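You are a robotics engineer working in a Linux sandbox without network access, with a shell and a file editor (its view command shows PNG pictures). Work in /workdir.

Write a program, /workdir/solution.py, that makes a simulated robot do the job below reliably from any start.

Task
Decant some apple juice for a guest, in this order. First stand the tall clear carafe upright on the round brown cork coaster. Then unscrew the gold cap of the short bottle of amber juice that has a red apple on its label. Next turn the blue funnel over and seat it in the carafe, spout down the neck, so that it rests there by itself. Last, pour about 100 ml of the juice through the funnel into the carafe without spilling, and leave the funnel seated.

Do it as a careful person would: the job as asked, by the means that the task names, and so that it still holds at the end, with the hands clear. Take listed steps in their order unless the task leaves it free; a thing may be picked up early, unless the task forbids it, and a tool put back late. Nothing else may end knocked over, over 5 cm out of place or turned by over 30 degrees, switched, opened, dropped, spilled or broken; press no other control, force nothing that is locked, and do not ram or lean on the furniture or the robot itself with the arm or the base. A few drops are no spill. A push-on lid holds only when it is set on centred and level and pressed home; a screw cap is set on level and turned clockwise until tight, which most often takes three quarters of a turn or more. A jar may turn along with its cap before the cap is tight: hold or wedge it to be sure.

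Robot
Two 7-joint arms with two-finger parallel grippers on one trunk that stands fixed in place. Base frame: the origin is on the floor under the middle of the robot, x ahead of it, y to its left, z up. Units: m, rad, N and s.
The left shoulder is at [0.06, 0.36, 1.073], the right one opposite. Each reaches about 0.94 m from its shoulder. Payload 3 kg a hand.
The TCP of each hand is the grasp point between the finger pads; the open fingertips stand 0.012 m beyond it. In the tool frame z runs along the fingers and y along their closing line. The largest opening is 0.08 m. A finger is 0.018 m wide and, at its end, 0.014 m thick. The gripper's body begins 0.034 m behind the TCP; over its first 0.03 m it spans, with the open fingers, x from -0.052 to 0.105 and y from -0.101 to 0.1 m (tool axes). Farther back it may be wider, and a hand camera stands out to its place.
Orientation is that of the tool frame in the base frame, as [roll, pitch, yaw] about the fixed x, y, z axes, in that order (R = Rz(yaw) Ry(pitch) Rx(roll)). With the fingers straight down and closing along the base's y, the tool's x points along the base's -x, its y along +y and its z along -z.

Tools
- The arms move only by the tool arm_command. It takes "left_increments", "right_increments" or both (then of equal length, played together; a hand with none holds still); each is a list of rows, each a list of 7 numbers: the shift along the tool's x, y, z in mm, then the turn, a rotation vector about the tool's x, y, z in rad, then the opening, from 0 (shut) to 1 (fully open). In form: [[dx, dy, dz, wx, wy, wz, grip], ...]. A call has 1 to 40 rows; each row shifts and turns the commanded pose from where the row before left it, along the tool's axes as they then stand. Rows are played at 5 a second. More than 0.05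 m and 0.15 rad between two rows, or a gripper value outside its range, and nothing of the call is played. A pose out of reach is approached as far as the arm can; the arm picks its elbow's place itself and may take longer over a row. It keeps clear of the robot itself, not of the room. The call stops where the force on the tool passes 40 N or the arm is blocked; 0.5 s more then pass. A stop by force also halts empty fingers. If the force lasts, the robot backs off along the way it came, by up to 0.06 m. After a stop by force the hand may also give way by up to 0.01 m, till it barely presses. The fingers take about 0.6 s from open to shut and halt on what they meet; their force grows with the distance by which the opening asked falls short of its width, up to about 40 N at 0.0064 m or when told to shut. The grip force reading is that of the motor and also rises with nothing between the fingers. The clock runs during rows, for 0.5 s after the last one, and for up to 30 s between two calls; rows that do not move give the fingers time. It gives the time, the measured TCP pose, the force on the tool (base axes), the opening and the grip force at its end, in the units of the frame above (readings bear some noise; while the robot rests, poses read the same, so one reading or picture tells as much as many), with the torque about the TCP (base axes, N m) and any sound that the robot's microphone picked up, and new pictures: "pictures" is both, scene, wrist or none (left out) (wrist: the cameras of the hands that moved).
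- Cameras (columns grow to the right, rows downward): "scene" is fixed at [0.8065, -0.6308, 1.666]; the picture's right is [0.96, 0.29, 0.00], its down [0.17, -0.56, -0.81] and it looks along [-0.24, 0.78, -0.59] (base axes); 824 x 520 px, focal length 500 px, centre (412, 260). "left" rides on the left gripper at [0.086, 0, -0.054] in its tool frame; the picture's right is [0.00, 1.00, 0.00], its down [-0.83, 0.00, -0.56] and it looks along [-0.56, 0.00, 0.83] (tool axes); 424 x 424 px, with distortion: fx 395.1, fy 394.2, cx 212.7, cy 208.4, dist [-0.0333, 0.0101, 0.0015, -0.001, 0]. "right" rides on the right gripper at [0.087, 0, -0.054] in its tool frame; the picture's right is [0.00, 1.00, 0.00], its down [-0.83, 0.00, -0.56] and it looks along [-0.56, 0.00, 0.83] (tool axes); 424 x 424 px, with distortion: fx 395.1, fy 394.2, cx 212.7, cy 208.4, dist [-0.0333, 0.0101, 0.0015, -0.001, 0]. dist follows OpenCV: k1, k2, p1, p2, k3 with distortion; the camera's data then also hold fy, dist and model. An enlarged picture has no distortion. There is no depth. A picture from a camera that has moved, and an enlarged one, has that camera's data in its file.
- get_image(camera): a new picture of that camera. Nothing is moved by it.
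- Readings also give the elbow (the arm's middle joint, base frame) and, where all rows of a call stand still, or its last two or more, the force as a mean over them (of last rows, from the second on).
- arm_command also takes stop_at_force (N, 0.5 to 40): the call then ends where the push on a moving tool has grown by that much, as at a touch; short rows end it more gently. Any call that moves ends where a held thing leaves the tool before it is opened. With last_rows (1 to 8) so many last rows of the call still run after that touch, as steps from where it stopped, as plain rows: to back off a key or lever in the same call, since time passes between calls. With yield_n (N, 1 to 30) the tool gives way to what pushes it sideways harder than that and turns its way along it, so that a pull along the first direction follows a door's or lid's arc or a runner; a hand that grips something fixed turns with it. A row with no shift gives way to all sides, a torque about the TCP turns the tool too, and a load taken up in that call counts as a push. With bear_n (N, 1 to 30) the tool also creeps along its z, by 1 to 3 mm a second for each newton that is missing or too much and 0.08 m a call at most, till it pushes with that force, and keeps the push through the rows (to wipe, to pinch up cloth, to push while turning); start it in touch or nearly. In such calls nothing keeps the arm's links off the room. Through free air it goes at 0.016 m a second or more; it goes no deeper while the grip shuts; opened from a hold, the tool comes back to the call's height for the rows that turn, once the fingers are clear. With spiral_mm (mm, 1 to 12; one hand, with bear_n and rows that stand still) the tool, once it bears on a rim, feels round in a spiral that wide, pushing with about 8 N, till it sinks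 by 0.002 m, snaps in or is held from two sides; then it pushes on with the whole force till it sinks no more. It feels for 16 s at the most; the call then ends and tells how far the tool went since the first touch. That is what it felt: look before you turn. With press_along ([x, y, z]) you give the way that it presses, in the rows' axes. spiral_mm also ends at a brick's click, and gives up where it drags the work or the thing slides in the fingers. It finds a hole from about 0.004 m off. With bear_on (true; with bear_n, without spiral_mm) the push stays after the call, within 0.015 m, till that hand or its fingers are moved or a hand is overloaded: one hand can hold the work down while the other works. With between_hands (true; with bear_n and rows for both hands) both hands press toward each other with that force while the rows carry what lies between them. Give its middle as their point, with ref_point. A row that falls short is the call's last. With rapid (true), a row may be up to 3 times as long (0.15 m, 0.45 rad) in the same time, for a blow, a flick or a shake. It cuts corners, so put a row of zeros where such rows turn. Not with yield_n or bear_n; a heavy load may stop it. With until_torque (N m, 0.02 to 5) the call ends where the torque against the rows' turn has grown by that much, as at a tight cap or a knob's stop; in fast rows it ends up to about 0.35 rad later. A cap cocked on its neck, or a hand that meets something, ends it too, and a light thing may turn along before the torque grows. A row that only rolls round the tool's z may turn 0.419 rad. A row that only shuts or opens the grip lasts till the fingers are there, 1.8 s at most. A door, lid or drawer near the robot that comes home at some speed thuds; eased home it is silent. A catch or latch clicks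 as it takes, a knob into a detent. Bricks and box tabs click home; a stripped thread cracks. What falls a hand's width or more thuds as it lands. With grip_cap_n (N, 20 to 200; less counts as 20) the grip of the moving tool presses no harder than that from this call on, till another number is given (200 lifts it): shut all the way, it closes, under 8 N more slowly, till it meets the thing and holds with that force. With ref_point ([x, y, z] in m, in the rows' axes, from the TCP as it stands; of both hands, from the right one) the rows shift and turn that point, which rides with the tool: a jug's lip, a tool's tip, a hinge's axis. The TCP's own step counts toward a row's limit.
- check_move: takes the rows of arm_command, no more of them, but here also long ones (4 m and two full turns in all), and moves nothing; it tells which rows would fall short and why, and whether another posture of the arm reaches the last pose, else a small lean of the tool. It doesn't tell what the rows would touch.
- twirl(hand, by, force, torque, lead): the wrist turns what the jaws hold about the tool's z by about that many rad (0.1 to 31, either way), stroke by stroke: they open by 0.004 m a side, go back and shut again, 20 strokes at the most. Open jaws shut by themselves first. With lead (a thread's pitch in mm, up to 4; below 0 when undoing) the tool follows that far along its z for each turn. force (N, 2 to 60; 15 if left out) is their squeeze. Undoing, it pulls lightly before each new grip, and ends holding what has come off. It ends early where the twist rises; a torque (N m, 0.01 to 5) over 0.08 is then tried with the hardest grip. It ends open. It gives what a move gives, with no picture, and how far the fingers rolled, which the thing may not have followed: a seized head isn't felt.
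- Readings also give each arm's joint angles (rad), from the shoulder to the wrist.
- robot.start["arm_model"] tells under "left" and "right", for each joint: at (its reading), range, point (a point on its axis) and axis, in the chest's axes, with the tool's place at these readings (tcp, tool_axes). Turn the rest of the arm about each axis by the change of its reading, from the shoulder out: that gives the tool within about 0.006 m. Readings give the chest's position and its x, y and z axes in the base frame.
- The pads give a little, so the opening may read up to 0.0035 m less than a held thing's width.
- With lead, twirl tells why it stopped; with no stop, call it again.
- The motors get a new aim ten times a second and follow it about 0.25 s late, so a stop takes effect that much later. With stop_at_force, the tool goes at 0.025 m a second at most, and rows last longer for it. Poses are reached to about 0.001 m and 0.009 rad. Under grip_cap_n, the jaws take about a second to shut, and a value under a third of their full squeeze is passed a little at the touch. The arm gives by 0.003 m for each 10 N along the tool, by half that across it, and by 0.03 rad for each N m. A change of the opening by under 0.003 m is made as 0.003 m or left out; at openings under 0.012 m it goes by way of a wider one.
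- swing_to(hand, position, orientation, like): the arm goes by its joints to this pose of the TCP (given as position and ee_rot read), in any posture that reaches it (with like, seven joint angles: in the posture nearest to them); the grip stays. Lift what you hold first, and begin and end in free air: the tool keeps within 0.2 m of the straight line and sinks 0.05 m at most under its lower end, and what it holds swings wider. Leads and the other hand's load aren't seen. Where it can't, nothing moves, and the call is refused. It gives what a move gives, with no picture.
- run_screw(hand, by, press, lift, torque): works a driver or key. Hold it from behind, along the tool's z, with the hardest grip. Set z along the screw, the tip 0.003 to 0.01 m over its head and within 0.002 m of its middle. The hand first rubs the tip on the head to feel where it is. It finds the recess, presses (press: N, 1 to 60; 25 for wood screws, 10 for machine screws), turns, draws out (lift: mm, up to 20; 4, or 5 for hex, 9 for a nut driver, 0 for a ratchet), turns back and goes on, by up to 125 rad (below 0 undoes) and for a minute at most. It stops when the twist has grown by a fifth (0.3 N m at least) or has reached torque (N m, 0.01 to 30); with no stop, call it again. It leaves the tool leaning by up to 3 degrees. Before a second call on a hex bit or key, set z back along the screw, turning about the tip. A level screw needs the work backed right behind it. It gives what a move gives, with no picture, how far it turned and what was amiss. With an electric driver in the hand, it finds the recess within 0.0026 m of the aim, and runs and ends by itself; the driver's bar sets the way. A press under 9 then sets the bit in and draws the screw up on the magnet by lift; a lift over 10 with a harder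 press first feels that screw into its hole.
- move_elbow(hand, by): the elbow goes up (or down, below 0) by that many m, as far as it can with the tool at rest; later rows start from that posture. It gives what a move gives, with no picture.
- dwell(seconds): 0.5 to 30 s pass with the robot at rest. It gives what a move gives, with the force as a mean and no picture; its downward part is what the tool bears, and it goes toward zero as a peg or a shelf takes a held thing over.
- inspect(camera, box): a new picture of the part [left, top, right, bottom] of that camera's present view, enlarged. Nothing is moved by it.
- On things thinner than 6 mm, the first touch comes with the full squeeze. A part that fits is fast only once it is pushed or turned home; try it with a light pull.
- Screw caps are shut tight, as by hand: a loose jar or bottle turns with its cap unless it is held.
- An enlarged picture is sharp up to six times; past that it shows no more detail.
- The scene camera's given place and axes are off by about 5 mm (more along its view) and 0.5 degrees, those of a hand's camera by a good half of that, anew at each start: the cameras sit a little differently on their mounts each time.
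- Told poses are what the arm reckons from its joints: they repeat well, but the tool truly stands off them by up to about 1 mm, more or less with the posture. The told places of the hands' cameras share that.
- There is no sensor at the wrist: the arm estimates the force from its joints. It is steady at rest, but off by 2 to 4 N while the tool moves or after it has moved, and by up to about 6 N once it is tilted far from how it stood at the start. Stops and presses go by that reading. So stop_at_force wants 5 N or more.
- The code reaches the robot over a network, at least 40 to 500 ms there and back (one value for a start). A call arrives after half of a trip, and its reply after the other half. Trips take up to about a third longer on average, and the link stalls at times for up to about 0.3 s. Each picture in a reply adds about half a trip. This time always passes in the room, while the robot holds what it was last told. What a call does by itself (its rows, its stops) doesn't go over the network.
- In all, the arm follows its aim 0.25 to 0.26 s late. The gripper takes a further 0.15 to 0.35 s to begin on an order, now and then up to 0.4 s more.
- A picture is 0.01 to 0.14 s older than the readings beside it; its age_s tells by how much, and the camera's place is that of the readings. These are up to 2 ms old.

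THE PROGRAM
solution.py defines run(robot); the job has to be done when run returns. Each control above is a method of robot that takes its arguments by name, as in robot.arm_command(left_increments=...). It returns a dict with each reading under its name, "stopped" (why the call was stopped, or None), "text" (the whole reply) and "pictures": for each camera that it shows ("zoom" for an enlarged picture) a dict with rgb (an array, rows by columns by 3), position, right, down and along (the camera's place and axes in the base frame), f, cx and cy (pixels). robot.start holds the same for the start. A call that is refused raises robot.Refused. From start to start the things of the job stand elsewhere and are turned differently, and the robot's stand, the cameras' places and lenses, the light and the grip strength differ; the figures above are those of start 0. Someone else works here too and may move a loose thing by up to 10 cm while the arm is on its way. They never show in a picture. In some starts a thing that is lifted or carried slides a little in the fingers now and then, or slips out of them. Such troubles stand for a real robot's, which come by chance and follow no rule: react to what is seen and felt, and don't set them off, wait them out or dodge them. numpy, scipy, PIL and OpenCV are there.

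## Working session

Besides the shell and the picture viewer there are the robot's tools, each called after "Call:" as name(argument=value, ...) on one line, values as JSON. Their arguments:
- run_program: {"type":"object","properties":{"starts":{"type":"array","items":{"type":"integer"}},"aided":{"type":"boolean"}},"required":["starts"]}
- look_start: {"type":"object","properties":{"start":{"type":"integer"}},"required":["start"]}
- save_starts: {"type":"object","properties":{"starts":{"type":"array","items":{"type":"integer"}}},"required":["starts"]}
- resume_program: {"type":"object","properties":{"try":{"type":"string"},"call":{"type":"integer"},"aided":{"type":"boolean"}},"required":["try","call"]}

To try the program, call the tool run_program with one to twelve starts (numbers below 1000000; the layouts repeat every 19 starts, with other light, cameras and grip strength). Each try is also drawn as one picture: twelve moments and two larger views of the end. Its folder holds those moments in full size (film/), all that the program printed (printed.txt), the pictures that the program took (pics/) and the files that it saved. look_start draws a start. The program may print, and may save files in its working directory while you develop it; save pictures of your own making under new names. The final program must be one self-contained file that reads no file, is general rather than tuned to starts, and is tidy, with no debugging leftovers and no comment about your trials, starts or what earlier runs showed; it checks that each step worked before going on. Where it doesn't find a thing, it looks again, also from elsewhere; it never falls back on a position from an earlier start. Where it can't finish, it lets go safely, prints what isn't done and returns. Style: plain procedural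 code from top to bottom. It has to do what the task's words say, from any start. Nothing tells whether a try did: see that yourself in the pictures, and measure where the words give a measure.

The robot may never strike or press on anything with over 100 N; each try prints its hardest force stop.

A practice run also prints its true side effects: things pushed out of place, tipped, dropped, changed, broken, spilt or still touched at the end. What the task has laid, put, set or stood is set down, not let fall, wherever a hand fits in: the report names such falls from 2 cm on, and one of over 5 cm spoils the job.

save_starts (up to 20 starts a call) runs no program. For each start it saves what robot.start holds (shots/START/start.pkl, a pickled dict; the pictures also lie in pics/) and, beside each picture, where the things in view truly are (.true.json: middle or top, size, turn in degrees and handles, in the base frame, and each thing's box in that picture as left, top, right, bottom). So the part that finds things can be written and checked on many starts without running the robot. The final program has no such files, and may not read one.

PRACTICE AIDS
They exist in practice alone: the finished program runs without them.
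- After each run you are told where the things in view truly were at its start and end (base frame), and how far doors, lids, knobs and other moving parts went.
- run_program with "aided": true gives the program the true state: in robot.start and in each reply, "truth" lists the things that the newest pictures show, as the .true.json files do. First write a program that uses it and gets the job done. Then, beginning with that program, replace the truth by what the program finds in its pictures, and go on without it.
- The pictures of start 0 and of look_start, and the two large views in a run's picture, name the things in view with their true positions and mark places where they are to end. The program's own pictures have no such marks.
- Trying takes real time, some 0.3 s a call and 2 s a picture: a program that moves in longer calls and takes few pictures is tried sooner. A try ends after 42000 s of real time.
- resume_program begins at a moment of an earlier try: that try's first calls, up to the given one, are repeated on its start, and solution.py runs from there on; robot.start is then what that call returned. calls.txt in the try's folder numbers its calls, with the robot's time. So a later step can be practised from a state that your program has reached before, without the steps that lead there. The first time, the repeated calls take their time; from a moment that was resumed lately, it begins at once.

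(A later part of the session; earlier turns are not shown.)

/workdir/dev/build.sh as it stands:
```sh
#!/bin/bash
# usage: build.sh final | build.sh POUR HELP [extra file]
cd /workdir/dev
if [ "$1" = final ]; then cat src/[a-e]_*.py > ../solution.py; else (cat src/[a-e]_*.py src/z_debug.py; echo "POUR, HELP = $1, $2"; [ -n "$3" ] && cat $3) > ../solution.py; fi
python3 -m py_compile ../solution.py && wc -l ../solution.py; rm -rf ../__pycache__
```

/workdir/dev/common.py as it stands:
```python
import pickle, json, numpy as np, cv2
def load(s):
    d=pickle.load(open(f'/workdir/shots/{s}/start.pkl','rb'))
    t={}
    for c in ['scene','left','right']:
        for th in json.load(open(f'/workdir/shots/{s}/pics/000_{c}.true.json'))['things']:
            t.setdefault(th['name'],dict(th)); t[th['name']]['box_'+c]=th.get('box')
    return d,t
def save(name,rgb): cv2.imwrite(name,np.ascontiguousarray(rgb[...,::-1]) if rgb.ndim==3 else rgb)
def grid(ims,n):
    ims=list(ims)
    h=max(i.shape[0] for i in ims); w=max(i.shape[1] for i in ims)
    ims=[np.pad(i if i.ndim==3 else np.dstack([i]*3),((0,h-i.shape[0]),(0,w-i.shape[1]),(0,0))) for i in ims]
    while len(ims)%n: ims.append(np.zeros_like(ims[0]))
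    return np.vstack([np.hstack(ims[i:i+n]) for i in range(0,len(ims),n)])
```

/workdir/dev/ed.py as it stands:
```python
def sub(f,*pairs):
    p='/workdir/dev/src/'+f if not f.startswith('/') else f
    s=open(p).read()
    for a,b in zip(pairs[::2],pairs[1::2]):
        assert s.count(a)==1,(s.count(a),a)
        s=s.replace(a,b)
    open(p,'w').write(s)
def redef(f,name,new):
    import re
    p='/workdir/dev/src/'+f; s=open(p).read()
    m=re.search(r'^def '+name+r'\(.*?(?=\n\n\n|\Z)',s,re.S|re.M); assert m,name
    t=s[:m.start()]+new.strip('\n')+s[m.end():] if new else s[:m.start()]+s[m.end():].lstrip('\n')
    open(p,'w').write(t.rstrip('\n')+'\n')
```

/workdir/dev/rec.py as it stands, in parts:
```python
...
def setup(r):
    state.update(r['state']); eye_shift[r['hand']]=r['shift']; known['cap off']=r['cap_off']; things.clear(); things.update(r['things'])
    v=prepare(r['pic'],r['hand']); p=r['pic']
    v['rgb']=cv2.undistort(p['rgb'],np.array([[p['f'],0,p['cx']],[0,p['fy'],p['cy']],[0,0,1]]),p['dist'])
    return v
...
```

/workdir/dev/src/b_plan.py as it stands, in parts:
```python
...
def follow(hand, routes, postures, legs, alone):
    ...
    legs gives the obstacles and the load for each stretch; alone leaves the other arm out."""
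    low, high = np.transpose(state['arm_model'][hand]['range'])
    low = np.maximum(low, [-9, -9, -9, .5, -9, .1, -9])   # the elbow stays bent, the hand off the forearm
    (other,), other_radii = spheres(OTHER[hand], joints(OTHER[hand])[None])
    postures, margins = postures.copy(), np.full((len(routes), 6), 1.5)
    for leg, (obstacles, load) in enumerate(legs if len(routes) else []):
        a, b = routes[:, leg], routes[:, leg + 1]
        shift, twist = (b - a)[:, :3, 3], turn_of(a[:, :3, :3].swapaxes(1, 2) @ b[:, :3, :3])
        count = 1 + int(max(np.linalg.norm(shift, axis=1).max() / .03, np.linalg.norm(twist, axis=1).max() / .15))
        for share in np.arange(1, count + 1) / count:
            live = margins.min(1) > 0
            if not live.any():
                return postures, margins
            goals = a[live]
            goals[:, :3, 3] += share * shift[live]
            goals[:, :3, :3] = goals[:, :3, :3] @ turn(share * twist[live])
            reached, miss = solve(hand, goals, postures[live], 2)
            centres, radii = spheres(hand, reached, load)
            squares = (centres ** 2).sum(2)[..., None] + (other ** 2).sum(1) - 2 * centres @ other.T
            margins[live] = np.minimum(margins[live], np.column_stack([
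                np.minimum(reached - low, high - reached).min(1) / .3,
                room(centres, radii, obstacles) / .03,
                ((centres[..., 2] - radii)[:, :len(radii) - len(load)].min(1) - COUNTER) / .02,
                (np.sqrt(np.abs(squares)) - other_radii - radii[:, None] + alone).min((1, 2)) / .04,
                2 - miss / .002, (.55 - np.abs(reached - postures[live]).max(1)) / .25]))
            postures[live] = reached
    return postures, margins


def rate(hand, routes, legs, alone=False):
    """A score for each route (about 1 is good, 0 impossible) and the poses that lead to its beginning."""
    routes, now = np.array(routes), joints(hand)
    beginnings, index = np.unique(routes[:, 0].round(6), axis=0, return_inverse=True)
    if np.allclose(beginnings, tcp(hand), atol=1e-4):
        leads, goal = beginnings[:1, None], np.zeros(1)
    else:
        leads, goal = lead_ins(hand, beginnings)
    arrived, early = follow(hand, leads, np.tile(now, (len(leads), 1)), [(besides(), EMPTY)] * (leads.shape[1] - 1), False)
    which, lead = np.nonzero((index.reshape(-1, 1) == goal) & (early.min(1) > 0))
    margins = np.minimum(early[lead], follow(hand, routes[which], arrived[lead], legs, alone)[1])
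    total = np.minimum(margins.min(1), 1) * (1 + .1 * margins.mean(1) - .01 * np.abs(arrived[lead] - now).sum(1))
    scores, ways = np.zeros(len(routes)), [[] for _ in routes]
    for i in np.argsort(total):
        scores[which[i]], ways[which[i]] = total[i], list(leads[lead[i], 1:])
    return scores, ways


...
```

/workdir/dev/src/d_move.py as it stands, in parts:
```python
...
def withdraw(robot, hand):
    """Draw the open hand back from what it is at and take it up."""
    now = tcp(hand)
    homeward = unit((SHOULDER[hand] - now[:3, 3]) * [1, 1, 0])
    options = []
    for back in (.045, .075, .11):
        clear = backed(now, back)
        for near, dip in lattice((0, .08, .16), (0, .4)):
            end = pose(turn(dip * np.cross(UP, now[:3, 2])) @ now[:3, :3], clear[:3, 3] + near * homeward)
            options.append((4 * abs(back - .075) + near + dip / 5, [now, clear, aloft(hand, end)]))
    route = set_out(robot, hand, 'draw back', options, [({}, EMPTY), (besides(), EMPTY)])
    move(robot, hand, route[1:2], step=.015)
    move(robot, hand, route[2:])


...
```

```bash
cd /workdir/dev && python3 - <<'E'
from ed import *
sub('b_plan.py',"""        count = 1 + int(max(np.linalg.norm(shift, axis=1).max() / .03, np.linalg.norm(twist, axis=1).max() / .15))
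""","""        strides = np.maximum(np.linalg.norm(shift, axis=1) / .03, np.linalg.norm(twist, axis=1) / .15) + .1
        count = 1 + int(strides.max())
""","""                2 - miss / .002, (.55 - np.abs(reached - postures[live]).max(1)) / .25]))
""","""                2 - miss / .002,
                (.6 - np.abs(reached - postures[live]).max(1) * count / strides[live]) / .25]))
""")
sub('d_move.py',"for back in (.045, .075, .11):","for back in (0, .045, .075, .11):")
E
cat > mall.sh <<'E'
export OMP_NUM_THREADS=1 OPENBLAS_NUM_THREADS=1; cd /workdir/dev
(timeout 570 python3 mock.py "range(0,10)" $1 > o1.txt 2>&1 & timeout 570 python3 mock.py "range(10,19)" $1 > o2.txt 2>&1; wait); cat o1.txt o2.txt | sed 's/array//g' | cut -c1-380
E
bash mall.sh
```

```text
0 None 23s car 0.14 c0.04 | bot 0.53 c0.59
1 None 24s r:take the carafe/11=0.26 room | car 0.21 c0.27 | r:carry the carafe/8=0.28 room | bot 0.09 c0.04
2 None 23s car 0.19 c0.05 | bot 0.28 c0.04
3 None 39s car 0.18 c0.04 | bot 0.55 c0.56 | ** Setback: the right arm fell short of where it was sent after take the funnel[([ 0.1, -0.5, -0.1,  1.6, -0. ,  2. , -0.4]), ([ 1.9, -1.7, -1.3,  2.4, -2.9,  1. ,  2.1])] | ** While letting go: the right arm fell short of where it was sent after take the funnel[([ 0.1, -0.5, -0.1,  1.6, -0. ,  2. , -0.4]), ([ 1.4,  0.9, -1. ,  1.8, 
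4 None 26s car 0.21 c0.04 | bot 0.49 c0.19
5 None 23s car 0.14 c0.04 | bot 0.42 c0.64
6 None 41s car 0.20 c0.04 | bot 0.40 c0.04 | ** Setback: the right arm fell short of where it was sent after take the funnel[([ 0.1, -0.4, -0.1,  1.5,  0. ,  2. , -0.4]), ([-0.1, -0.3,  0.3,  2.5, -2.8,  1.4, -2.2])] | ** Setback: the right arm fell short of where it was sent after take the funnel[([ 0.1, -0.4, -0.1,  1.5,  0. ,  2. , -0.4]), ([-0.1, -0.3,  0.3,  2.5, -2.8,  1.
7 None 42s car 0.19 c0.04 | bot 0.42 c0.04 | ** Setback: the right arm fell short of where it was sent after take the funnel[([ 0.1, -0.5, -0.1,  1.6, -0. ,  2. , -0.4]), ([ 0. , -0.2,  0.1,  2.5, -2.8,  1.4, -2.3])] | ** Setback: the right arm fell short of where it was sent after take the funnel[([ 0.1, -0.5, -0.1,  1.6, -0. ,  2. , -0.4]), ([ 1.9, -1.7, -1.3,  2.4, -2.9,  1.
8 None 25s car 0.18 c0.06 | bot 0.21 c0.59 | ** Setback: the left arm fell short of where it was sent after carry the bottle[([ 0.3, -0.1,  0.6,  2.4,  2.9,  1.4, -0.9]), ([ 0.2, -0.4,  0.1,  1.6,  0.1,  2. , -0.3])] | bot 0.21 c0.59 | ** Setback: the left arm fell short of where it was sent after carry the bottle[([ 0.3, -0.1,  0.6,  2.4,  2.9,  1.4, -0.9]), ([ 0.2, -0.4,  0.1
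9 None 23s car 0.15 c0.06 | bot 0.18 c0.05
10 None 41s car 0.32 c0.06 | l:take the bottle/11=0.67 room | bot 0.45 c0.63 | ** Setback: the right arm fell short of where it was sent after take the funnel[([ 0.1, -0.5, -0.1,  1.6, -0. ,  2. , -0.4]), ([ 0. , -0.2,  0.1,  2.5, -2.8,  1.4, -2.3])] | ** Setback: the right arm fell short of where it was sent after take the funnel[([ 0.1, -0.5, -0.1,  1.6, -0. ,  2. , -0.4]), (
11 None 24s car 0.20 c0.04 | bot 0.47 c0.63
12 None 18s car 0.20 c0.08
13 None 26s car 0.17 c0.05 | bot 0.13 c0.61 | ** Setback: the left arm fell short of where it was sent after carry the bottle[([-1.4, -1.1,  1.5,  1.4,  2.9, -0.6,  1.3]), ([ 0.2, -0.6,  0.1,  1.6,  0.1,  2. , -0.3])] | l:draw back/3=0.11 joint | bot 0.13 c0.61 | ** Setback: the left arm fell short of where it was sent after carry the bottle[([-1.4, -1.1,  1.5,  1.4,  2.9, -0.6
14 None 25s car 0.17 c0.04 | bot 0.12 c0.05
15 None 25s car 0.18 c0.05 | bot 0.37 c0.05
16 None 23s car 0.19 c0.04 | bot 0.38 c0.29
17 None 38s car 0.22 c0.10 | bot 0.34 c0.10 | ** Setback: the right arm fell short of where it was sent after take the funnel[([ 0.1, -0.4, -0.1,  1.5,  0. ,  2. , -0.4]), ([-0.1, -0.3,  0.3,  2.5, -2.8,  1.4, -2.2])] | ** Setback: the right arm fell short of where it was sent after take the funnel[([ 0.1, -0.4, -0.1,  1.5,  0. ,  2. , -0.4]), ([ 1.8, -1.7, -1.3,  2.5, -2.9,  1
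18 None 38s car 0.16 c0.04 | bot 0.21 c0.06 | ** Setback: the right arm fell short of where it was sent after take the funnel[([ 0.1, -0.7, -0. ,  1.7, -0. ,  2. , -0.4]), ([ 2. , -1.7, -1.3,  2.3, -2.9,  1. ,  2.1])] | ** While letting go: the right arm fell short of where it was sent after take the funnel[([ 0.1, -0.7, -0. ,  1.7, -0. ,  2. , -0.4]), ([ 1.5,  0.7, -1.1,  1.9,
```

```bash
cd /workdir/dev && python3 - <<'E'
from ed import *
sub('b_plan.py',"legs, alone)[1])\n","legs, alone)[1]).clip(0)\n")
E
bash mall.sh; ./build.sh 0 1
```

```text
0 None 22s car 0.14 c0.04 | bot 0.53 c0.59
1 None 23s r:take the carafe/11=0.26 room | car 0.21 c0.27 | r:carry the carafe/8=0.28 room | bot 0.09 c0.04
2 None 20s car 0.19 c0.05 | bot 0.28 c0.04
3 None 21s car 0.18 c0.04 | bot 0.55 c0.56
4 None 21s car 0.21 c0.04 | bot 0.49 c0.19
5 None 19s car 0.14 c0.04 | bot 0.42 c0.64
6 None 22s car 0.20 c0.04 | bot 0.40 c0.04
7 None 23s car 0.19 c0.04 | bot 0.42 c0.04
8 None 22s car 0.18 c0.06 | bot 0.10 c0.05
9 None 21s car 0.15 c0.06 | bot 0.18 c0.05
10 None 24s car 0.32 c0.06 | l:take the bottle/11=0.67 room | bot 0.45 c0.63
11 None 23s car 0.20 c0.04 | bot 0.47 c0.63
12 None 17s car 0.20 c0.08
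13 None 22s car 0.17 c0.05 | bot 0.13 c0.05
14 None 22s car 0.17 c0.04 | bot 0.12 c0.05
15 None 21s car 0.18 c0.05 | bot 0.37 c0.05
16 None 20s car 0.19 c0.04 | bot 0.38 c0.29
17 None 21s car 0.22 c0.10 | bot 0.34 c0.10
18 None 22s car 0.16 c0.04 | bot 0.21 c0.06
1126 ../solution.py
```

Call:
run_program(starts=[9,0,1,5], aided=true)

```text
start 9: the program ran to its end; ended at 562 s after 272 calls; force stops 0; side effects: none; picture: runs/014_start9/film.png
truly, at the start (base frame, m): carafe middle [0.595, -0.08, 1.045], turned -90.0 degrees; coaster middle [0.738, -0.042, 0.923], turned -42.0 degrees; apple juice bottle middle [0.697, 0.244, 1.016], turned -51.0 degrees; funnel middle [0.715, -0.21, 0.982], turned -90.0 degrees; apple juice bottle cap middle [0.697, 0.244, 1.106], turned -51.0 degrees
truly, at the end (base frame, m): carafe middle [0.737, -0.038, 1.051], turned -110.0 degrees; coaster middle [0.738, -0.042, 0.923], turned -42.0 degrees; apple juice bottle middle [0.698, 0.248, 1.016], turned -49.0 degrees; funnel middle [0.715, -0.21, 0.982], turned -90.0 degrees
r where it was seen
 468.3 plan right draw back [(0.68, -0.34, 1.42, 75), (0.68, -0.34, 1.42, 75)] [ 0.   0.4 -0.2  1.9  1.7  1.6  0.8]
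 477.2 notice coaster [56, 57] [0.62 0.68] [ 0.736 -0.041  0.92 ] err [-2.1  0.7]
 477.2 notice bottle [56, 57] [0.3  0.02 0.3  0.07] NOT SEEN 
      HELPED
 477.2 notice funnel [56, 57] [0.62 0.69] [ 0.712 -0.2    0.92 ] err [-3.3 10.1]
 477.2 notice carafe [56, 57] [0.25 0.56 0.59] [ 0.734 -0.037  0.926] err [-3.4  0.7]
 491.7 plan right take the funnel [(0.71, -0.2, 1.02, 75), (0.6, -0.3, 1.42, 75)] [-0.   0.1 -0.3  1.6  1.6  1.6  1.5]
 494.5 notice funnel [58] [0.38] [ 0.717 -0.199  0.92 ] err [ 1.6 10.5]
 495.6 notice funnel [59] [0.25 0.25] NOT SEEN 
Setback: the funnel is no longer where it was seen
 497.2 plan right draw back [(0.68, -0.34, 1.42, 74), (0.68, -0.34, 1.42, 74)] [ 0.   0.4 -0.2  1.9  1.7  1.6  0.8]
 506.3 notice coaster [60, 61] [0.63 0.67] [ 0.736 -0.042  0.92 ] err [-1.7  0.3]
 506.3 notice bottle [60, 61] [0.31 0.01 0.31 0.07] NOT SEEN 
      HELPED
 506.3 notice funnel [60, 61] [0.63 0.69] [ 0.712 -0.2    0.92 ] err [-3.3 10.1]
 506.3 notice carafe [60, 61] [0.24 0.56 0.58] [ 0.734 -0.037  0.926] err [-3.4  0.7]
 521.3 plan right take the funnel [(0.71, -0.2, 1.02, 75), (0.58, -0.29, 1.42, 59)] [-0.   0.1 -0.3  1.6  1.6  1.6  1.5]
 524.1 notice funnel [62] [0.38] [ 0.717 -0.2    0.92 ] err [ 1.6 10.2]
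 525.1 notice funnel [63] [0.26 0.26] NOT SEEN 
Setback: the funnel is no longer where it was seen
 526.7 plan right draw back [(0.68, -0.34, 1.42, 75), (0.68, -0.34, 1.42, 75)] [ 0.   0.4 -0.2  1.9  1.7  1.6  0.8]
 535.9 notice coaster [64, 65] [0.62 0.67] [ 0.736 -0.041  0.92 ] err [-2.1  1.1]
 535.9 notice bottle [64, 65] [0.29 0.02 0.29 0.07] NOT SEEN 
      HELPED
 535.9 notice funnel [64, 65] [0.63 0.69] [ 0.711 -0.2    0.92 ] err [-3.7 10.2]
 535.9 notice carafe [64, 65] [0.25 0.55 0.58] [ 0.734 -0.037  0.926] err [-3.   1.1]
 550.2 plan right take the funnel [(0.71, -0.2, 1.02, 75), (0.6, -0.3, 1.42, 75)] [-0.   0.1 -0.3  1.6  1.6  1.6  1.5]
 553.0 notice funnel [66] [0.38] [ 0.717 -0.2    0.92 ] err [1.6 9.9]
 554.0 notice funnel [67] [0.26 0.26] NOT SEEN 
Setback: the funnel is no longer where it was seen
 555.7 plan right draw back [(0.68, -0.34, 1.42, 75), (0.68, -0.34, 1.42, 75)] [ 0.   0.4 -0.2  1.9  1.7  1.6  0.8]
Not done: seat the funnel in the carafe; pour the juice
 561.8 end; real 682 s edge 0.530 {'left': array([-0.001, -0.001, -0.002]), 'right': array([ 0.001, -0.001, -0.003])}

start 0: the program ran to its end; ended at 636 s after 296 calls; force stops 0; side effects: none; picture: runs/014_start0/film.png
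truly, at the start (base frame, m): carafe middle [0.645, -0.03, 1.045], turned -90.0 degrees; coaster middle [0.729, 0.086, 0.923], turned -177.0 degrees; apple juice bottle middle [0.795, 0.304, 1.016], turned -71.0 degrees; funnel middle [0.765, -0.16, 0.982], turned -90.0 degrees
truly, at the end (base frame, m): carafe middle [0.727, 0.084, 1.051], turned -90.0 degrees; coaster middle [0.729, 0.086, 0.923], turned -177.0 degrees; apple juice bottle middle [0.811, 0.31, 1.016], turned -70.0 degrees; funnel middle [0.765, -0.16, 0.982], turned -90.0 degrees
l is no longer where it was seen
 538.4 plan right draw back [(0.66, -0.25, 1.42, 44), (0.66, -0.25, 1.42, 44)] [ 0.2  0.2 -0.1  2.1  2.3  1.   0.6]
 547.5 notice coaster [57, 58] [0.7  0.61] [0.728 0.086 0.92 ] err [-1.5 -0.2]
 547.5 notice bottle [57, 58] [0.29 0.14 0.29 0.14] NOT SEEN 
      HELPED
 547.5 notice funnel [57, 58] [0.67 0.6 ] [ 0.76  -0.149  0.92 ] err [-5.5 11.1]
 547.5 notice carafe [57, 58] [0.5  0.42 0.59] [0.725 0.084 0.926] err [-2.5 -0.4]
 562.6 plan right take the funnel [(0.76, -0.15, 1.02, 45), (0.71, -0.21, 1.42, 59)] [ 0.2 -0.2 -0.   1.9  1.7  0.7  1.4]
 565.4 notice funnel [59] [0.37] [ 0.767 -0.148  0.92 ] err [ 2.4 12.2]
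 567.3 notice funnel [60] [0.24 0.24] NOT SEEN 
Setback: the funnel is no longer where it was seen
 569.9 plan right draw back [(0.66, -0.25, 1.42, 45), (0.66, -0.25, 1.42, 45)] [ 0.2  0.2 -0.1  2.1  2.3  1.   0.6]
 578.8 notice coaster [61, 62] [0.7  0.61] [0.728 0.086 0.92 ] err [-1.5 -0.2]
 578.8 notice bottle [61, 62] [0.29 0.13 0.29 0.13] NOT SEEN 
      HELPED
 578.8 notice funnel [61, 62] [0.67 0.64] [ 0.76  -0.149  0.92 ] err [-5.5 11.1]
 578.8 notice carafe [61, 62] [0.51 0.42 0.59] [0.725 0.084 0.926] err [-2.5 -0.4]
 594.2 plan right take the funnel [(0.76, -0.15, 1.02, 45), (0.71, -0.21, 1.42, 59)] [ 0.1 -0.2 -0.   1.9  1.7  0.7  1.4]
 597.0 notice funnel [63] [0.37] [ 0.766 -0.149  0.92 ] err [ 0.9 10.7]
 598.1 notice funnel [64] [0.25 0.25] NOT SEEN 
Setback: the funnel is no longer where it was seen
 599.7 plan right draw back [(0.66, -0.25, 1.42, 45), (0.66, -0.25, 1.42, 45)] [ 0.1  0.2 -0.1  2.1  2.3  1.   0.6]
 608.9 notice coaster [65, 66] [0.7  0.61] [0.728 0.086 0.92 ] err [-1.5 -0.2]
 608.9 notice bottle [65, 66] [0.29 0.13 0.29 0.13] NOT SEEN 
      HELPED
 608.9 notice funnel [65, 66] [0.67 0.59] [ 0.76  -0.149  0.92 ] err [-5.1 10.7]
 608.9 notice carafe [65, 66] [0.49 0.42 0.58] [0.725 0.084 0.926] err [-2.5 -0.4]
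 624.0 plan right take the funnel [(0.76, -0.15, 1.02, 45), (0.65, -0.3, 1.42, 75)] [ 0.2 -0.2 -0.1  1.9  1.7  0.7  1.4]
 626.8 notice funnel [67] [0.36] [ 0.766 -0.149  0.92 ] err [ 1.3 10.7]
 627.9 notice funnel [68] [0.25 0.25] NOT SEEN 
Setback: the funnel is no longer where it was seen
 629.6 plan right draw back [(0.66, -0.25, 1.42, 45), (0.66, -0.25, 1.42, 45)] [ 0.2  0.2 -0.1  2.1  2.3  1.   0.6]
Not done: seat the funnel in the carafe; pour the juice
 635.4 end; real 762 s edge 0.582 {'left': array([0.001, 0.001, 0.002]), 'right': array([-0.008, -0.   ,  0.006])}

start 1: the program ran to its end; ended at 1367 s after 450 calls; force stops 0; side effects: none; picture: runs/014_start1/film.png
truly, at the start (base frame, m): carafe middle [0.595, -0.08, 1.045], turned -90.0 degrees; coaster middle [0.749, 0.059, 0.923], turned 170.0 degrees; apple juice bottle middle [0.622, 0.033, 1.016], turned 59.0 degrees; funnel middle [0.715, -0.21, 0.982], turned -90.0 degrees; apple juice bottle cap middle [0.622, 0.033, 1.106], turned 59.0 degrees
truly, at the end (base frame, m): carafe middle [0.748, 0.059, 1.051], turned -30.0 degrees; coaster middle [0.749, 0.059, 0.923], turned 170.0 degrees; apple juice bottle middle [0.623, 0.032, 1.016], turned 59.0 degrees; funnel middle [0.715, -0.21, 0.982], turned -90.0 degrees
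[119, 120] [0.21 0.18 0.21 0.18] NOT SEEN 
      HELPED
1283.5 notice funnel [119, 120] [0.56 0.65] [ 0.713 -0.199  0.92 ] err [-2. 11.]
1283.5 notice carafe [119, 120] [0.34 0.26 0.34 0.26] NOT SEEN 
1293.8 notice coaster [119, 120, 121] [0.64 0.55 0.35] [0.751 0.058 0.92 ] err [ 2.1 -0.8]
1293.8 notice bottle [119, 120, 121] [0.21 0.18 0.27 0.21 0.18 0.27] NOT SEEN 
      HELPED
1293.8 notice funnel [119, 120, 121] [0.56 0.65 0.66] [ 0.716 -0.202  0.92 ] err [1. 8.]
1293.8 notice carafe [119, 120, 121] [0.34 0.26 0.38 0.34 0.26 0.38] NOT SEEN 
1304.9 notice coaster [119, 120, 121, 122] [0.64 0.55 0.35 0.48] [0.751 0.058 0.92 ] err [ 2.1 -0.8]
1304.9 notice bottle [119, 120, 121, 122] [0.21 0.18 0.27 0.17 0.21 0.18 0.27 0.17] NOT SEEN 
      HELPED
1304.9 notice funnel [119, 120, 121, 122] [0.56 0.65 0.66 0.66] [ 0.714 -0.198  0.92 ] err [-0.9 12.1]
1304.9 notice carafe [119, 120, 121, 122] [0.34 0.26 0.38 0.01 0.34 0.26 0.38 0.1 ] NOT SEEN 
1317.9 notice coaster [119, 120, 121, 122, 123] [0.64 0.55 0.35 0.48 0.34] [0.751 0.058 0.92 ] err [ 2.1 -0.8]
1317.9 notice bottle [119, 120, 121, 122, 123] [0.21 0.18 0.27 0.17 0.   0.21 0.18 0.27 0.17 0.06] NOT SEEN 
      HELPED
1317.9 notice funnel [119, 120, 121, 122, 123] [0.56 0.65 0.66 0.66 0.  ] [ 0.714 -0.198  0.92 ] err [-0.9 12.1]
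1317.9 notice carafe [119, 120, 121, 122, 123] [0.34 0.26 0.38 0.01 0.   0.34 0.26 0.38 0.1  0.24] NOT SEEN 
1333.2 notice coaster [119, 120, 121, 122, 123, 124] [0.64 0.55 0.35 0.48 0.34 0.59] [0.751 0.058 0.92 ] err [ 2.1 -0.8]
1333.2 notice bottle [119, 120, 121, 122, 123, 124] [0.21 0.18 0.27 0.17 0.   0.25 0.21 0.18 0.27 0.17 0.06 0.25] NOT SEEN 
      HELPED
1333.2 notice funnel [119, 120, 121, 122, 123, 124] [0.56 0.65 0.66 0.66 0.   0.58] [ 0.714 -0.198  0.92 ] err [-0.9 12.1]
1333.2 notice carafe [119, 120, 121, 122, 123, 124] [0.34 0.26 0.38 0.01 0.   0.48 0.54] [0.748 0.061 0.926] err [0.  1.5]
1355.3 plan right take the funnel [(0.71, -0.2, 1.02, 75), (0.6, -0.22, 1.42, 75)] [ 0.   0.1 -0.3  1.6  1.6  1.6  1.5]
1358.1 notice funnel [125] [0.36] [ 0.714 -0.199  0.92 ] err [-0.5 11. ]
1359.4 notice funnel [126] [0.21 0.21] NOT SEEN 
Setback: the funnel is no longer where it was seen
1361.3 plan right draw back [(0.68, -0.34, 1.42, 74), (0.68, -0.34, 1.42, 74)] [ 0.   0.4 -0.2  2.   1.7  1.6  0.8]
Not done: seat the funnel in the carafe; pour the juice
1367.4 end; real 1738 s edge 0.532 {'left': array([-0.001,  0.002,  0.003]), 'right': array([ 0.001, -0.001, -0.002])}

start 5: the program ran to its end; ended at 584 s after 278 calls; force stops 0; side effects: none; picture: runs/014_start5/film.png
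truly, at the start (base frame, m): carafe middle [0.545, -0.08, 1.045], turned -90.0 degrees; coaster middle [0.591, 0.049, 0.923], turned 177.0 degrees; apple juice bottle middle [0.692, 0.146, 1.016], turned 169.0 degrees; funnel middle [0.665, -0.21, 0.982], turned -90.0 degrees; apple juice bottle cap middle [0.692, 0.146, 1.106], turned 169.0 degrees
truly, at the end (base frame, m): carafe middle [0.591, 0.048, 1.051], turned -90.0 degrees; coaster middle [0.591, 0.049, 0.923], turned 177.0 degrees; apple juice bottle middle [0.693, 0.147, 1.017], turned 167.0 degrees; funnel middle [0.665, -0.21, 0.982], turned -90.0 degrees
is no longer where it was seen
 491.6 plan right draw back [(0.56, -0.3, 1.42, 45), (0.56, -0.3, 1.42, 45)] [ 0.1 -0.  -0.2  2.5  2.2  1.1  0.5]
 500.8 notice coaster [56, 57] [0.69 0.6 ] [0.592 0.043 0.92 ] err [ 0.5 -6.3]
 500.8 notice bottle [56, 57] [0.35 0.13] [0.696 0.141 0.92 ] err [ 3.1 -6.5]
 500.8 notice funnel [56, 57] [0.62 0.64] [ 0.663 -0.204  0.92 ] err [-1.5  6. ]
 500.8 notice carafe [56, 57] [0.44 0.47 0.47] [0.589 0.044 0.926] err [-2.5 -4. ]
 514.8 plan right take the funnel [(0.66, -0.21, 1.02, 45), (0.63, -0.3, 1.42, 75)] [ 0.1 -0.5 -0.1  2.2  1.6  0.8  1.4]
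 517.6 notice funnel [58] [0.34] [ 0.666 -0.201  0.92 ] err [0.8 9. ]
 518.8 notice funnel [59] [0.25 0.25] NOT SEEN 
Setback: the funnel is no longer where it was seen
 520.5 plan right draw back [(0.56, -0.3, 1.42, 44), (0.56, -0.3, 1.42, 44)] [ 0.2 -0.  -0.2  2.5  2.2  1.1  0.5]
 529.7 notice coaster [60, 61] [0.68 0.6 ] [0.592 0.043 0.92 ] err [ 0.9 -6.3]
 529.7 notice bottle [60, 61] [0.35 0.14] [0.696 0.141 0.92 ] err [ 3.1 -6.1]
 529.7 notice funnel [60, 61] [0.62 0.62] [ 0.664 -0.204  0.92 ] err [-1.4  6.4]
 529.7 notice carafe [60, 61] [0.46 0.46 0.47] [0.589 0.044 0.926] err [-2.5 -3.7]
 543.2 plan right take the funnel [(0.66, -0.21, 1.02, 45), (0.61, -0.29, 1.42, 59)] [ 0.1 -0.5 -0.1  2.2  1.6  0.8  1.4]
 546.0 notice funnel [62] [0.36] [ 0.666 -0.201  0.92 ] err [0.9 9.1]
 547.1 notice funnel [63] [0.25 0.25] NOT SEEN 
Setback: the funnel is no longer where it was seen
 548.8 plan right draw back [(0.56, -0.31, 1.42, 44), (0.56, -0.31, 1.42, 44)] [ 0.1 -0.  -0.2  2.5  2.2  1.1  0.5]
 558.1 notice coaster [64, 65] [0.68 0.6 ] [0.592 0.043 0.92 ] err [ 0.9 -6.3]
 558.1 notice bottle [64, 65] [0.35 0.13] [0.696 0.141 0.92 ] err [ 3.1 -6.1]
 558.1 notice funnel [64, 65] [0.61 0.65] [ 0.663 -0.203  0.92 ] err [-1.7  6.5]
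 558.1 notice carafe [64, 65] [0.45 0.46 0.46] [0.589 0.044 0.926] err [-2.5 -3.7]
 571.9 plan right take the funnel [(0.66, -0.21, 1.02, 45), (0.61, -0.29, 1.42, 59)] [ 0.1 -0.5 -0.1  2.2  1.6  0.8  1.4]
 574.7 notice funnel [66] [0.35] [ 0.666 -0.201  0.92 ] err [0.6 8.8]
 575.8 notice funnel [67] [0.25 0.25] NOT SEEN 
Setback: the funnel is no longer where it was seen
 577.5 plan right draw back [(0.56, -0.31, 1.42, 44), (0.56, -0.31, 1.42, 44)] [ 0.2 -0.  -0.2  2.5  2.2  1.1  0.5]
Not done: seat the funnel in the carafe; pour the juice
 583.6 end; real 710 s edge 0.482 {'left': array([-0.001, -0.001,  0.002]), 'right': array([-0.002,  0.002,  0.   ])}
```

```bash
cd /workdir/dev; for s in 9 0 1 5; do echo == $s; grep -E "truth|CHECK|>>|twirl|grip|Setback|While" ../runs/014_start$s/printed.txt | uniq | grep -v "no longer where" | sed 's/stopped in row//; s/the force on the tool changed by as mu//' | cut -c1-170 | head -22; done | head -70; cat >> rec.py <<'E'
def recs(n,s='*'): return pickle.load(open(glob.glob(f'/workdir/runs/{int(n):03d}_start{s}/rec.pkl')[0],'rb'))
E
python3 - <<'E'
from rec import *
ims=[]
for s,ids in ((9,(56,57,58,59)),(0,(57,58,59,60)),(1,(119,120,121,124)),(5,(56,57,58,59))):
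    R=recs(14,s)
    for i in ids: ims.append(setup(R[i])['rgb'])
save('m.png',grid(ims,4))
E
```

```text
== 9
  34.5 grip right carafe 0.0552 [4.7, 4.3, 3.7]
  37.9    truth carafe [0.595, -0.08, 1.045] -> [0.737, -0.038, 1.071] tilt 1
  41.3   >> right  14 (right hand):  [] to go [ 0.4  0.  -8.2] at [ 0.734 -0.038  1.123] F [4.5, 4.0, 0.5] w 0.0549
  50.9    truth carafe [0.737, -0.038, 1.071] -> [0.737, -0.038, 1.051] tilt 0
  68.9 grip left bottle 0.0588 [-3.2, 1.2, -0.9]
  76.0   >> left  14 (left hand): c [] to go [-0.7 -0.3 -8.4] at [0.588 0.1   1.   ] F [-0.9, 1.3, -2.7] w 0.0588
  80.3 grip left bottle 0.0588 [-1.8, 2.1, 1.7]
  85.4    truth apple juice bottle [0.697, 0.244, 1.016] -> [0.59, 0.1, 1.017] tilt 0
  85.4    truth apple juice bottle cap [0.697, 0.244, 1.106] -> [0.59, 0.1, 1.107] tilt 0
  87.3 twirl it has come off its thread and is still held 0.0306 [-0.3, -0.3, 0.7] [-1.0, 2.0, -1.0]
 120.6   >> right  [] to go [ 0.3 -0.1 -0.4] at [0.59  0.1   1.145] F [-0.3, -1.0, 1.5] w 0.0306
 137.7   >> right  14 (right hand):  [] to go [ 0.5  0.6 -7.4] at [ 0.59  -0.351  0.934] F [-0.2, -0.1, 2.0] w 0.0306
 152.4   >> left  14 (left hand): c [] to go [-0.4 -0.3 -7.1] at [0.694 0.245 0.999] F [-2.3, 3.0, -0.5] w 0.0588
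 165.1    truth apple juice bottle [0.59, 0.1, 1.017] -> [0.698, 0.248, 1.016] tilt 0
 180.7    truth apple juice bottle cap [0.59, 0.1, 1.107] -> [0.59, -0.35, 0.93] tilt 0
== 0
  39.6 grip right carafe 0.0549 [-2.0, -0.1, 3.6]
  43.0    truth carafe [0.645, -0.03, 1.045] -> [0.726, 0.085, 1.054] tilt 0
  44.9   >> right  6 (right hand): c [] to go [ -1.    0.5 -23.5] at [0.726 0.085 1.139] F [-1.5, -2.1, 0.3] w 0.0612
  72.4 grip left bottle 0.0591 [1.8, 0.0, -0.3]
  83.8   >> left  4 (left hand): ch [] to go [  1.5   1.  -28.7] at [ 0.637 -0.101  1.021] F [0.7, 1.2, -4.0] w 0.054
  87.8 grip left bottle 0.0543 [1.2, -0.9, -0.7]
  92.8    truth apple juice bottle [0.795, 0.304, 1.016] -> [0.658, -0.102, 1.017] tilt 0
  92.8    truth apple juice bottle cap [0.795, 0.304, 1.106] -> [0.658, -0.102, 1.107] tilt 0
Setback: the cap is not where the left hand holds the bottle
 110.4   >> left  5 (left hand): ch [] to go [ -0.2  -0.8 -27.8] at [0.791 0.304 1.02 ] F [0.4, -1.0, -0.1] w 0.0543
 124.6    truth apple juice bottle [0.658, -0.102, 1.017] -> [0.811, 0.31, 1.016] tilt 0
 138.2    truth apple juice bottle cap [0.658, -0.102, 1.107] -> [0.811, 0.31, 1.106] tilt 0
 143.4 grip left bottle 0.0591 [2.1, -0.4, -0.5]
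 156.3   >> left  12 (left hand): c [] to go [  0.   -0.  -10.8] at [ 0.639 -0.1    1.003] F [1.1, -0.6, -3.9] w 0.0588
 160.1 grip left bottle 0.0588 [1.6, 0.7, -1.7]
 165.7    truth apple juice bottle [0.811, 0.31, 1.016] -> [0.643, -0.101, 1.017] tilt 0
 165.7    truth apple juice bottle cap [0.811, 0.31, 1.106] -> [0.643, -0.1, 1.107] tilt 0
 167.7 twirl it has come off its thread and is still held 0.0297 [-0.6, -0.1, -0.1] [2.1, -0.1, -0.1]
 201.4   >> right  [] to go [-0.7 -0.9  0.3] at [ 0.643 -0.099  1.144] F [-1.1, 0.4, 0.0] w 0.0297
 217.2   >> right  15 (right hand):  [] to go [ 0.1  0.3 -7.9] at [ 0.742 -0.35   0.935] F [-1.1, -0.1, 1.0] w 0.0297
 239.0   >> left  14 (left hand): c [] to go [  0.1  -0.2 -10.4] at [0.808 0.309 1.002] F [1.2, 0.6, -0.8] w 0.0588
 250.8    truth apple juice bottle [0.643, -0.101, 1.017] -> [0.811, 0.31, 1.016] tilt 0
== 1
  40.9 grip right carafe 0.0551 [3.1, -0.9, -1.6]
  46.4    truth carafe [0.595, -0.08, 1.045] -> [0.75, 0.06, 1.071] tilt 0
  50.1   >> right  14 (right hand):  [] to go [ 0.4  0.5 -6.8] at [0.749 0.057 1.122] F [-0.7, 1.0, -4.6] w 0.0551
  61.5    truth carafe [0.75, 0.06, 1.071] -> [0.748, 0.059, 1.051] tilt 0
 109.7 grip left bottle 0.0591 [-4.5, -4.4, -0.2]
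 115.7   >> left  13 (left hand): c [] to go [ 0.2  0.6 -8.3] at [ 0.589 -0.051  1.   ] F [-2.9, -5.7, -3.2] w 0.0591
 119.8 grip left bottle 0.0591 [-3.3, -6.0, 0.5]
 125.5    truth apple juice bottle [0.622, 0.033, 1.016] -> [0.59, -0.051, 1.017] tilt 0
 125.5    truth apple juice bottle cap [0.622, 0.033, 1.106] -> [0.59, -0.051, 1.107] tilt 0
 127.5 twirl it has come off its thread and is still held 0.0307 [1.8, 0.7, -1.4] [-1.4, -4.8, -1.2]
 160.4   >> right  [] to go [-0.2  0.  -0.2] at [ 0.589 -0.051  1.144] F [0.9, 0.4, -2.1] w 0.0307
 175.9   >> right  15 (right hand):  [] to go [ 0.1  0.2 -7.2] at [ 0.592 -0.35   0.934] F [1.4, 0.9, -0.6] w 0.0307
 190.5   >> left  15 (left hand): c [] to go [-0.8 -0.3 -7.1] at [0.622 0.033 0.999] F [-4.3, -4.6, -3.9] w 0.0591
 203.2    truth apple juice bottle [0.59, -0.051, 1.017] -> [0.623, 0.032, 1.016] tilt 0
 269.9    truth apple juice bottle cap [0.59, -0.051, 1.107] -> [0.592, -0.351, 0.93] tilt 0
== 5
  38.4 grip right carafe 0.0551 [-2.6, 0.8, -5.2]
  41.8    truth carafe [0.545, -0.08, 1.045] -> [0.591, 0.047, 1.071] tilt 0
  45.4   >> right  14 (right hand):  [] to go [-0.6 -0.9 -7.5] at [0.588 0.048 1.123] F [-1.8, -0.4, -8.7] w 0.0551
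  55.2    truth carafe [0.591, 0.047, 1.071] -> [0.591, 0.048, 1.051] tilt 0
  71.1 grip left bottle 0.058 [2.0, -1.7, 1.4]
  91.7   >> left  14 (left hand): c [] to go [-0.   1.2 -7.7] at [ 0.541 -0.248  1.   ] F [1.4, -4.1, -1.8] w 0.058
  96.1 grip left bottle 0.058 [1.4, -3.0, 1.7]
 100.5    truth apple juice bottle [0.692, 0.146, 1.016] -> [0.543, -0.251, 1.017] tilt 0
 100.5    truth apple juice bottle cap [0.692, 0.146, 1.106] -> [0.543, -0.251, 1.107] tilt 0
 102.4 twirl it has come off its thread and is still held 0.0306 [0.2, -1.1, 0.7] [1.7, -3.9, 0.9]
 136.5   >> right  [] to go [ 0.  -0.2 -0.5] at [ 0.543 -0.252  1.144] F [0.0, -0.7, 0.2] w 0.0306
 151.1   >> right  14 (right hand):  [] to go [ 0.3 -0.3 -6.9] at [ 0.542 -0.4    0.934] F [0.7, -1.4, 2.6] w 0.0306
 177.3   >> left  14 (left hand): c [] to go [-0.6 -0.9 -8.1] at [0.693 0.15  1.   ] F [0.9, -3.2, -1.0] w 0.0576
 191.1    truth apple juice bottle [0.543, -0.251, 1.017] -> [0.693, 0.147, 1.017] tilt 0
```

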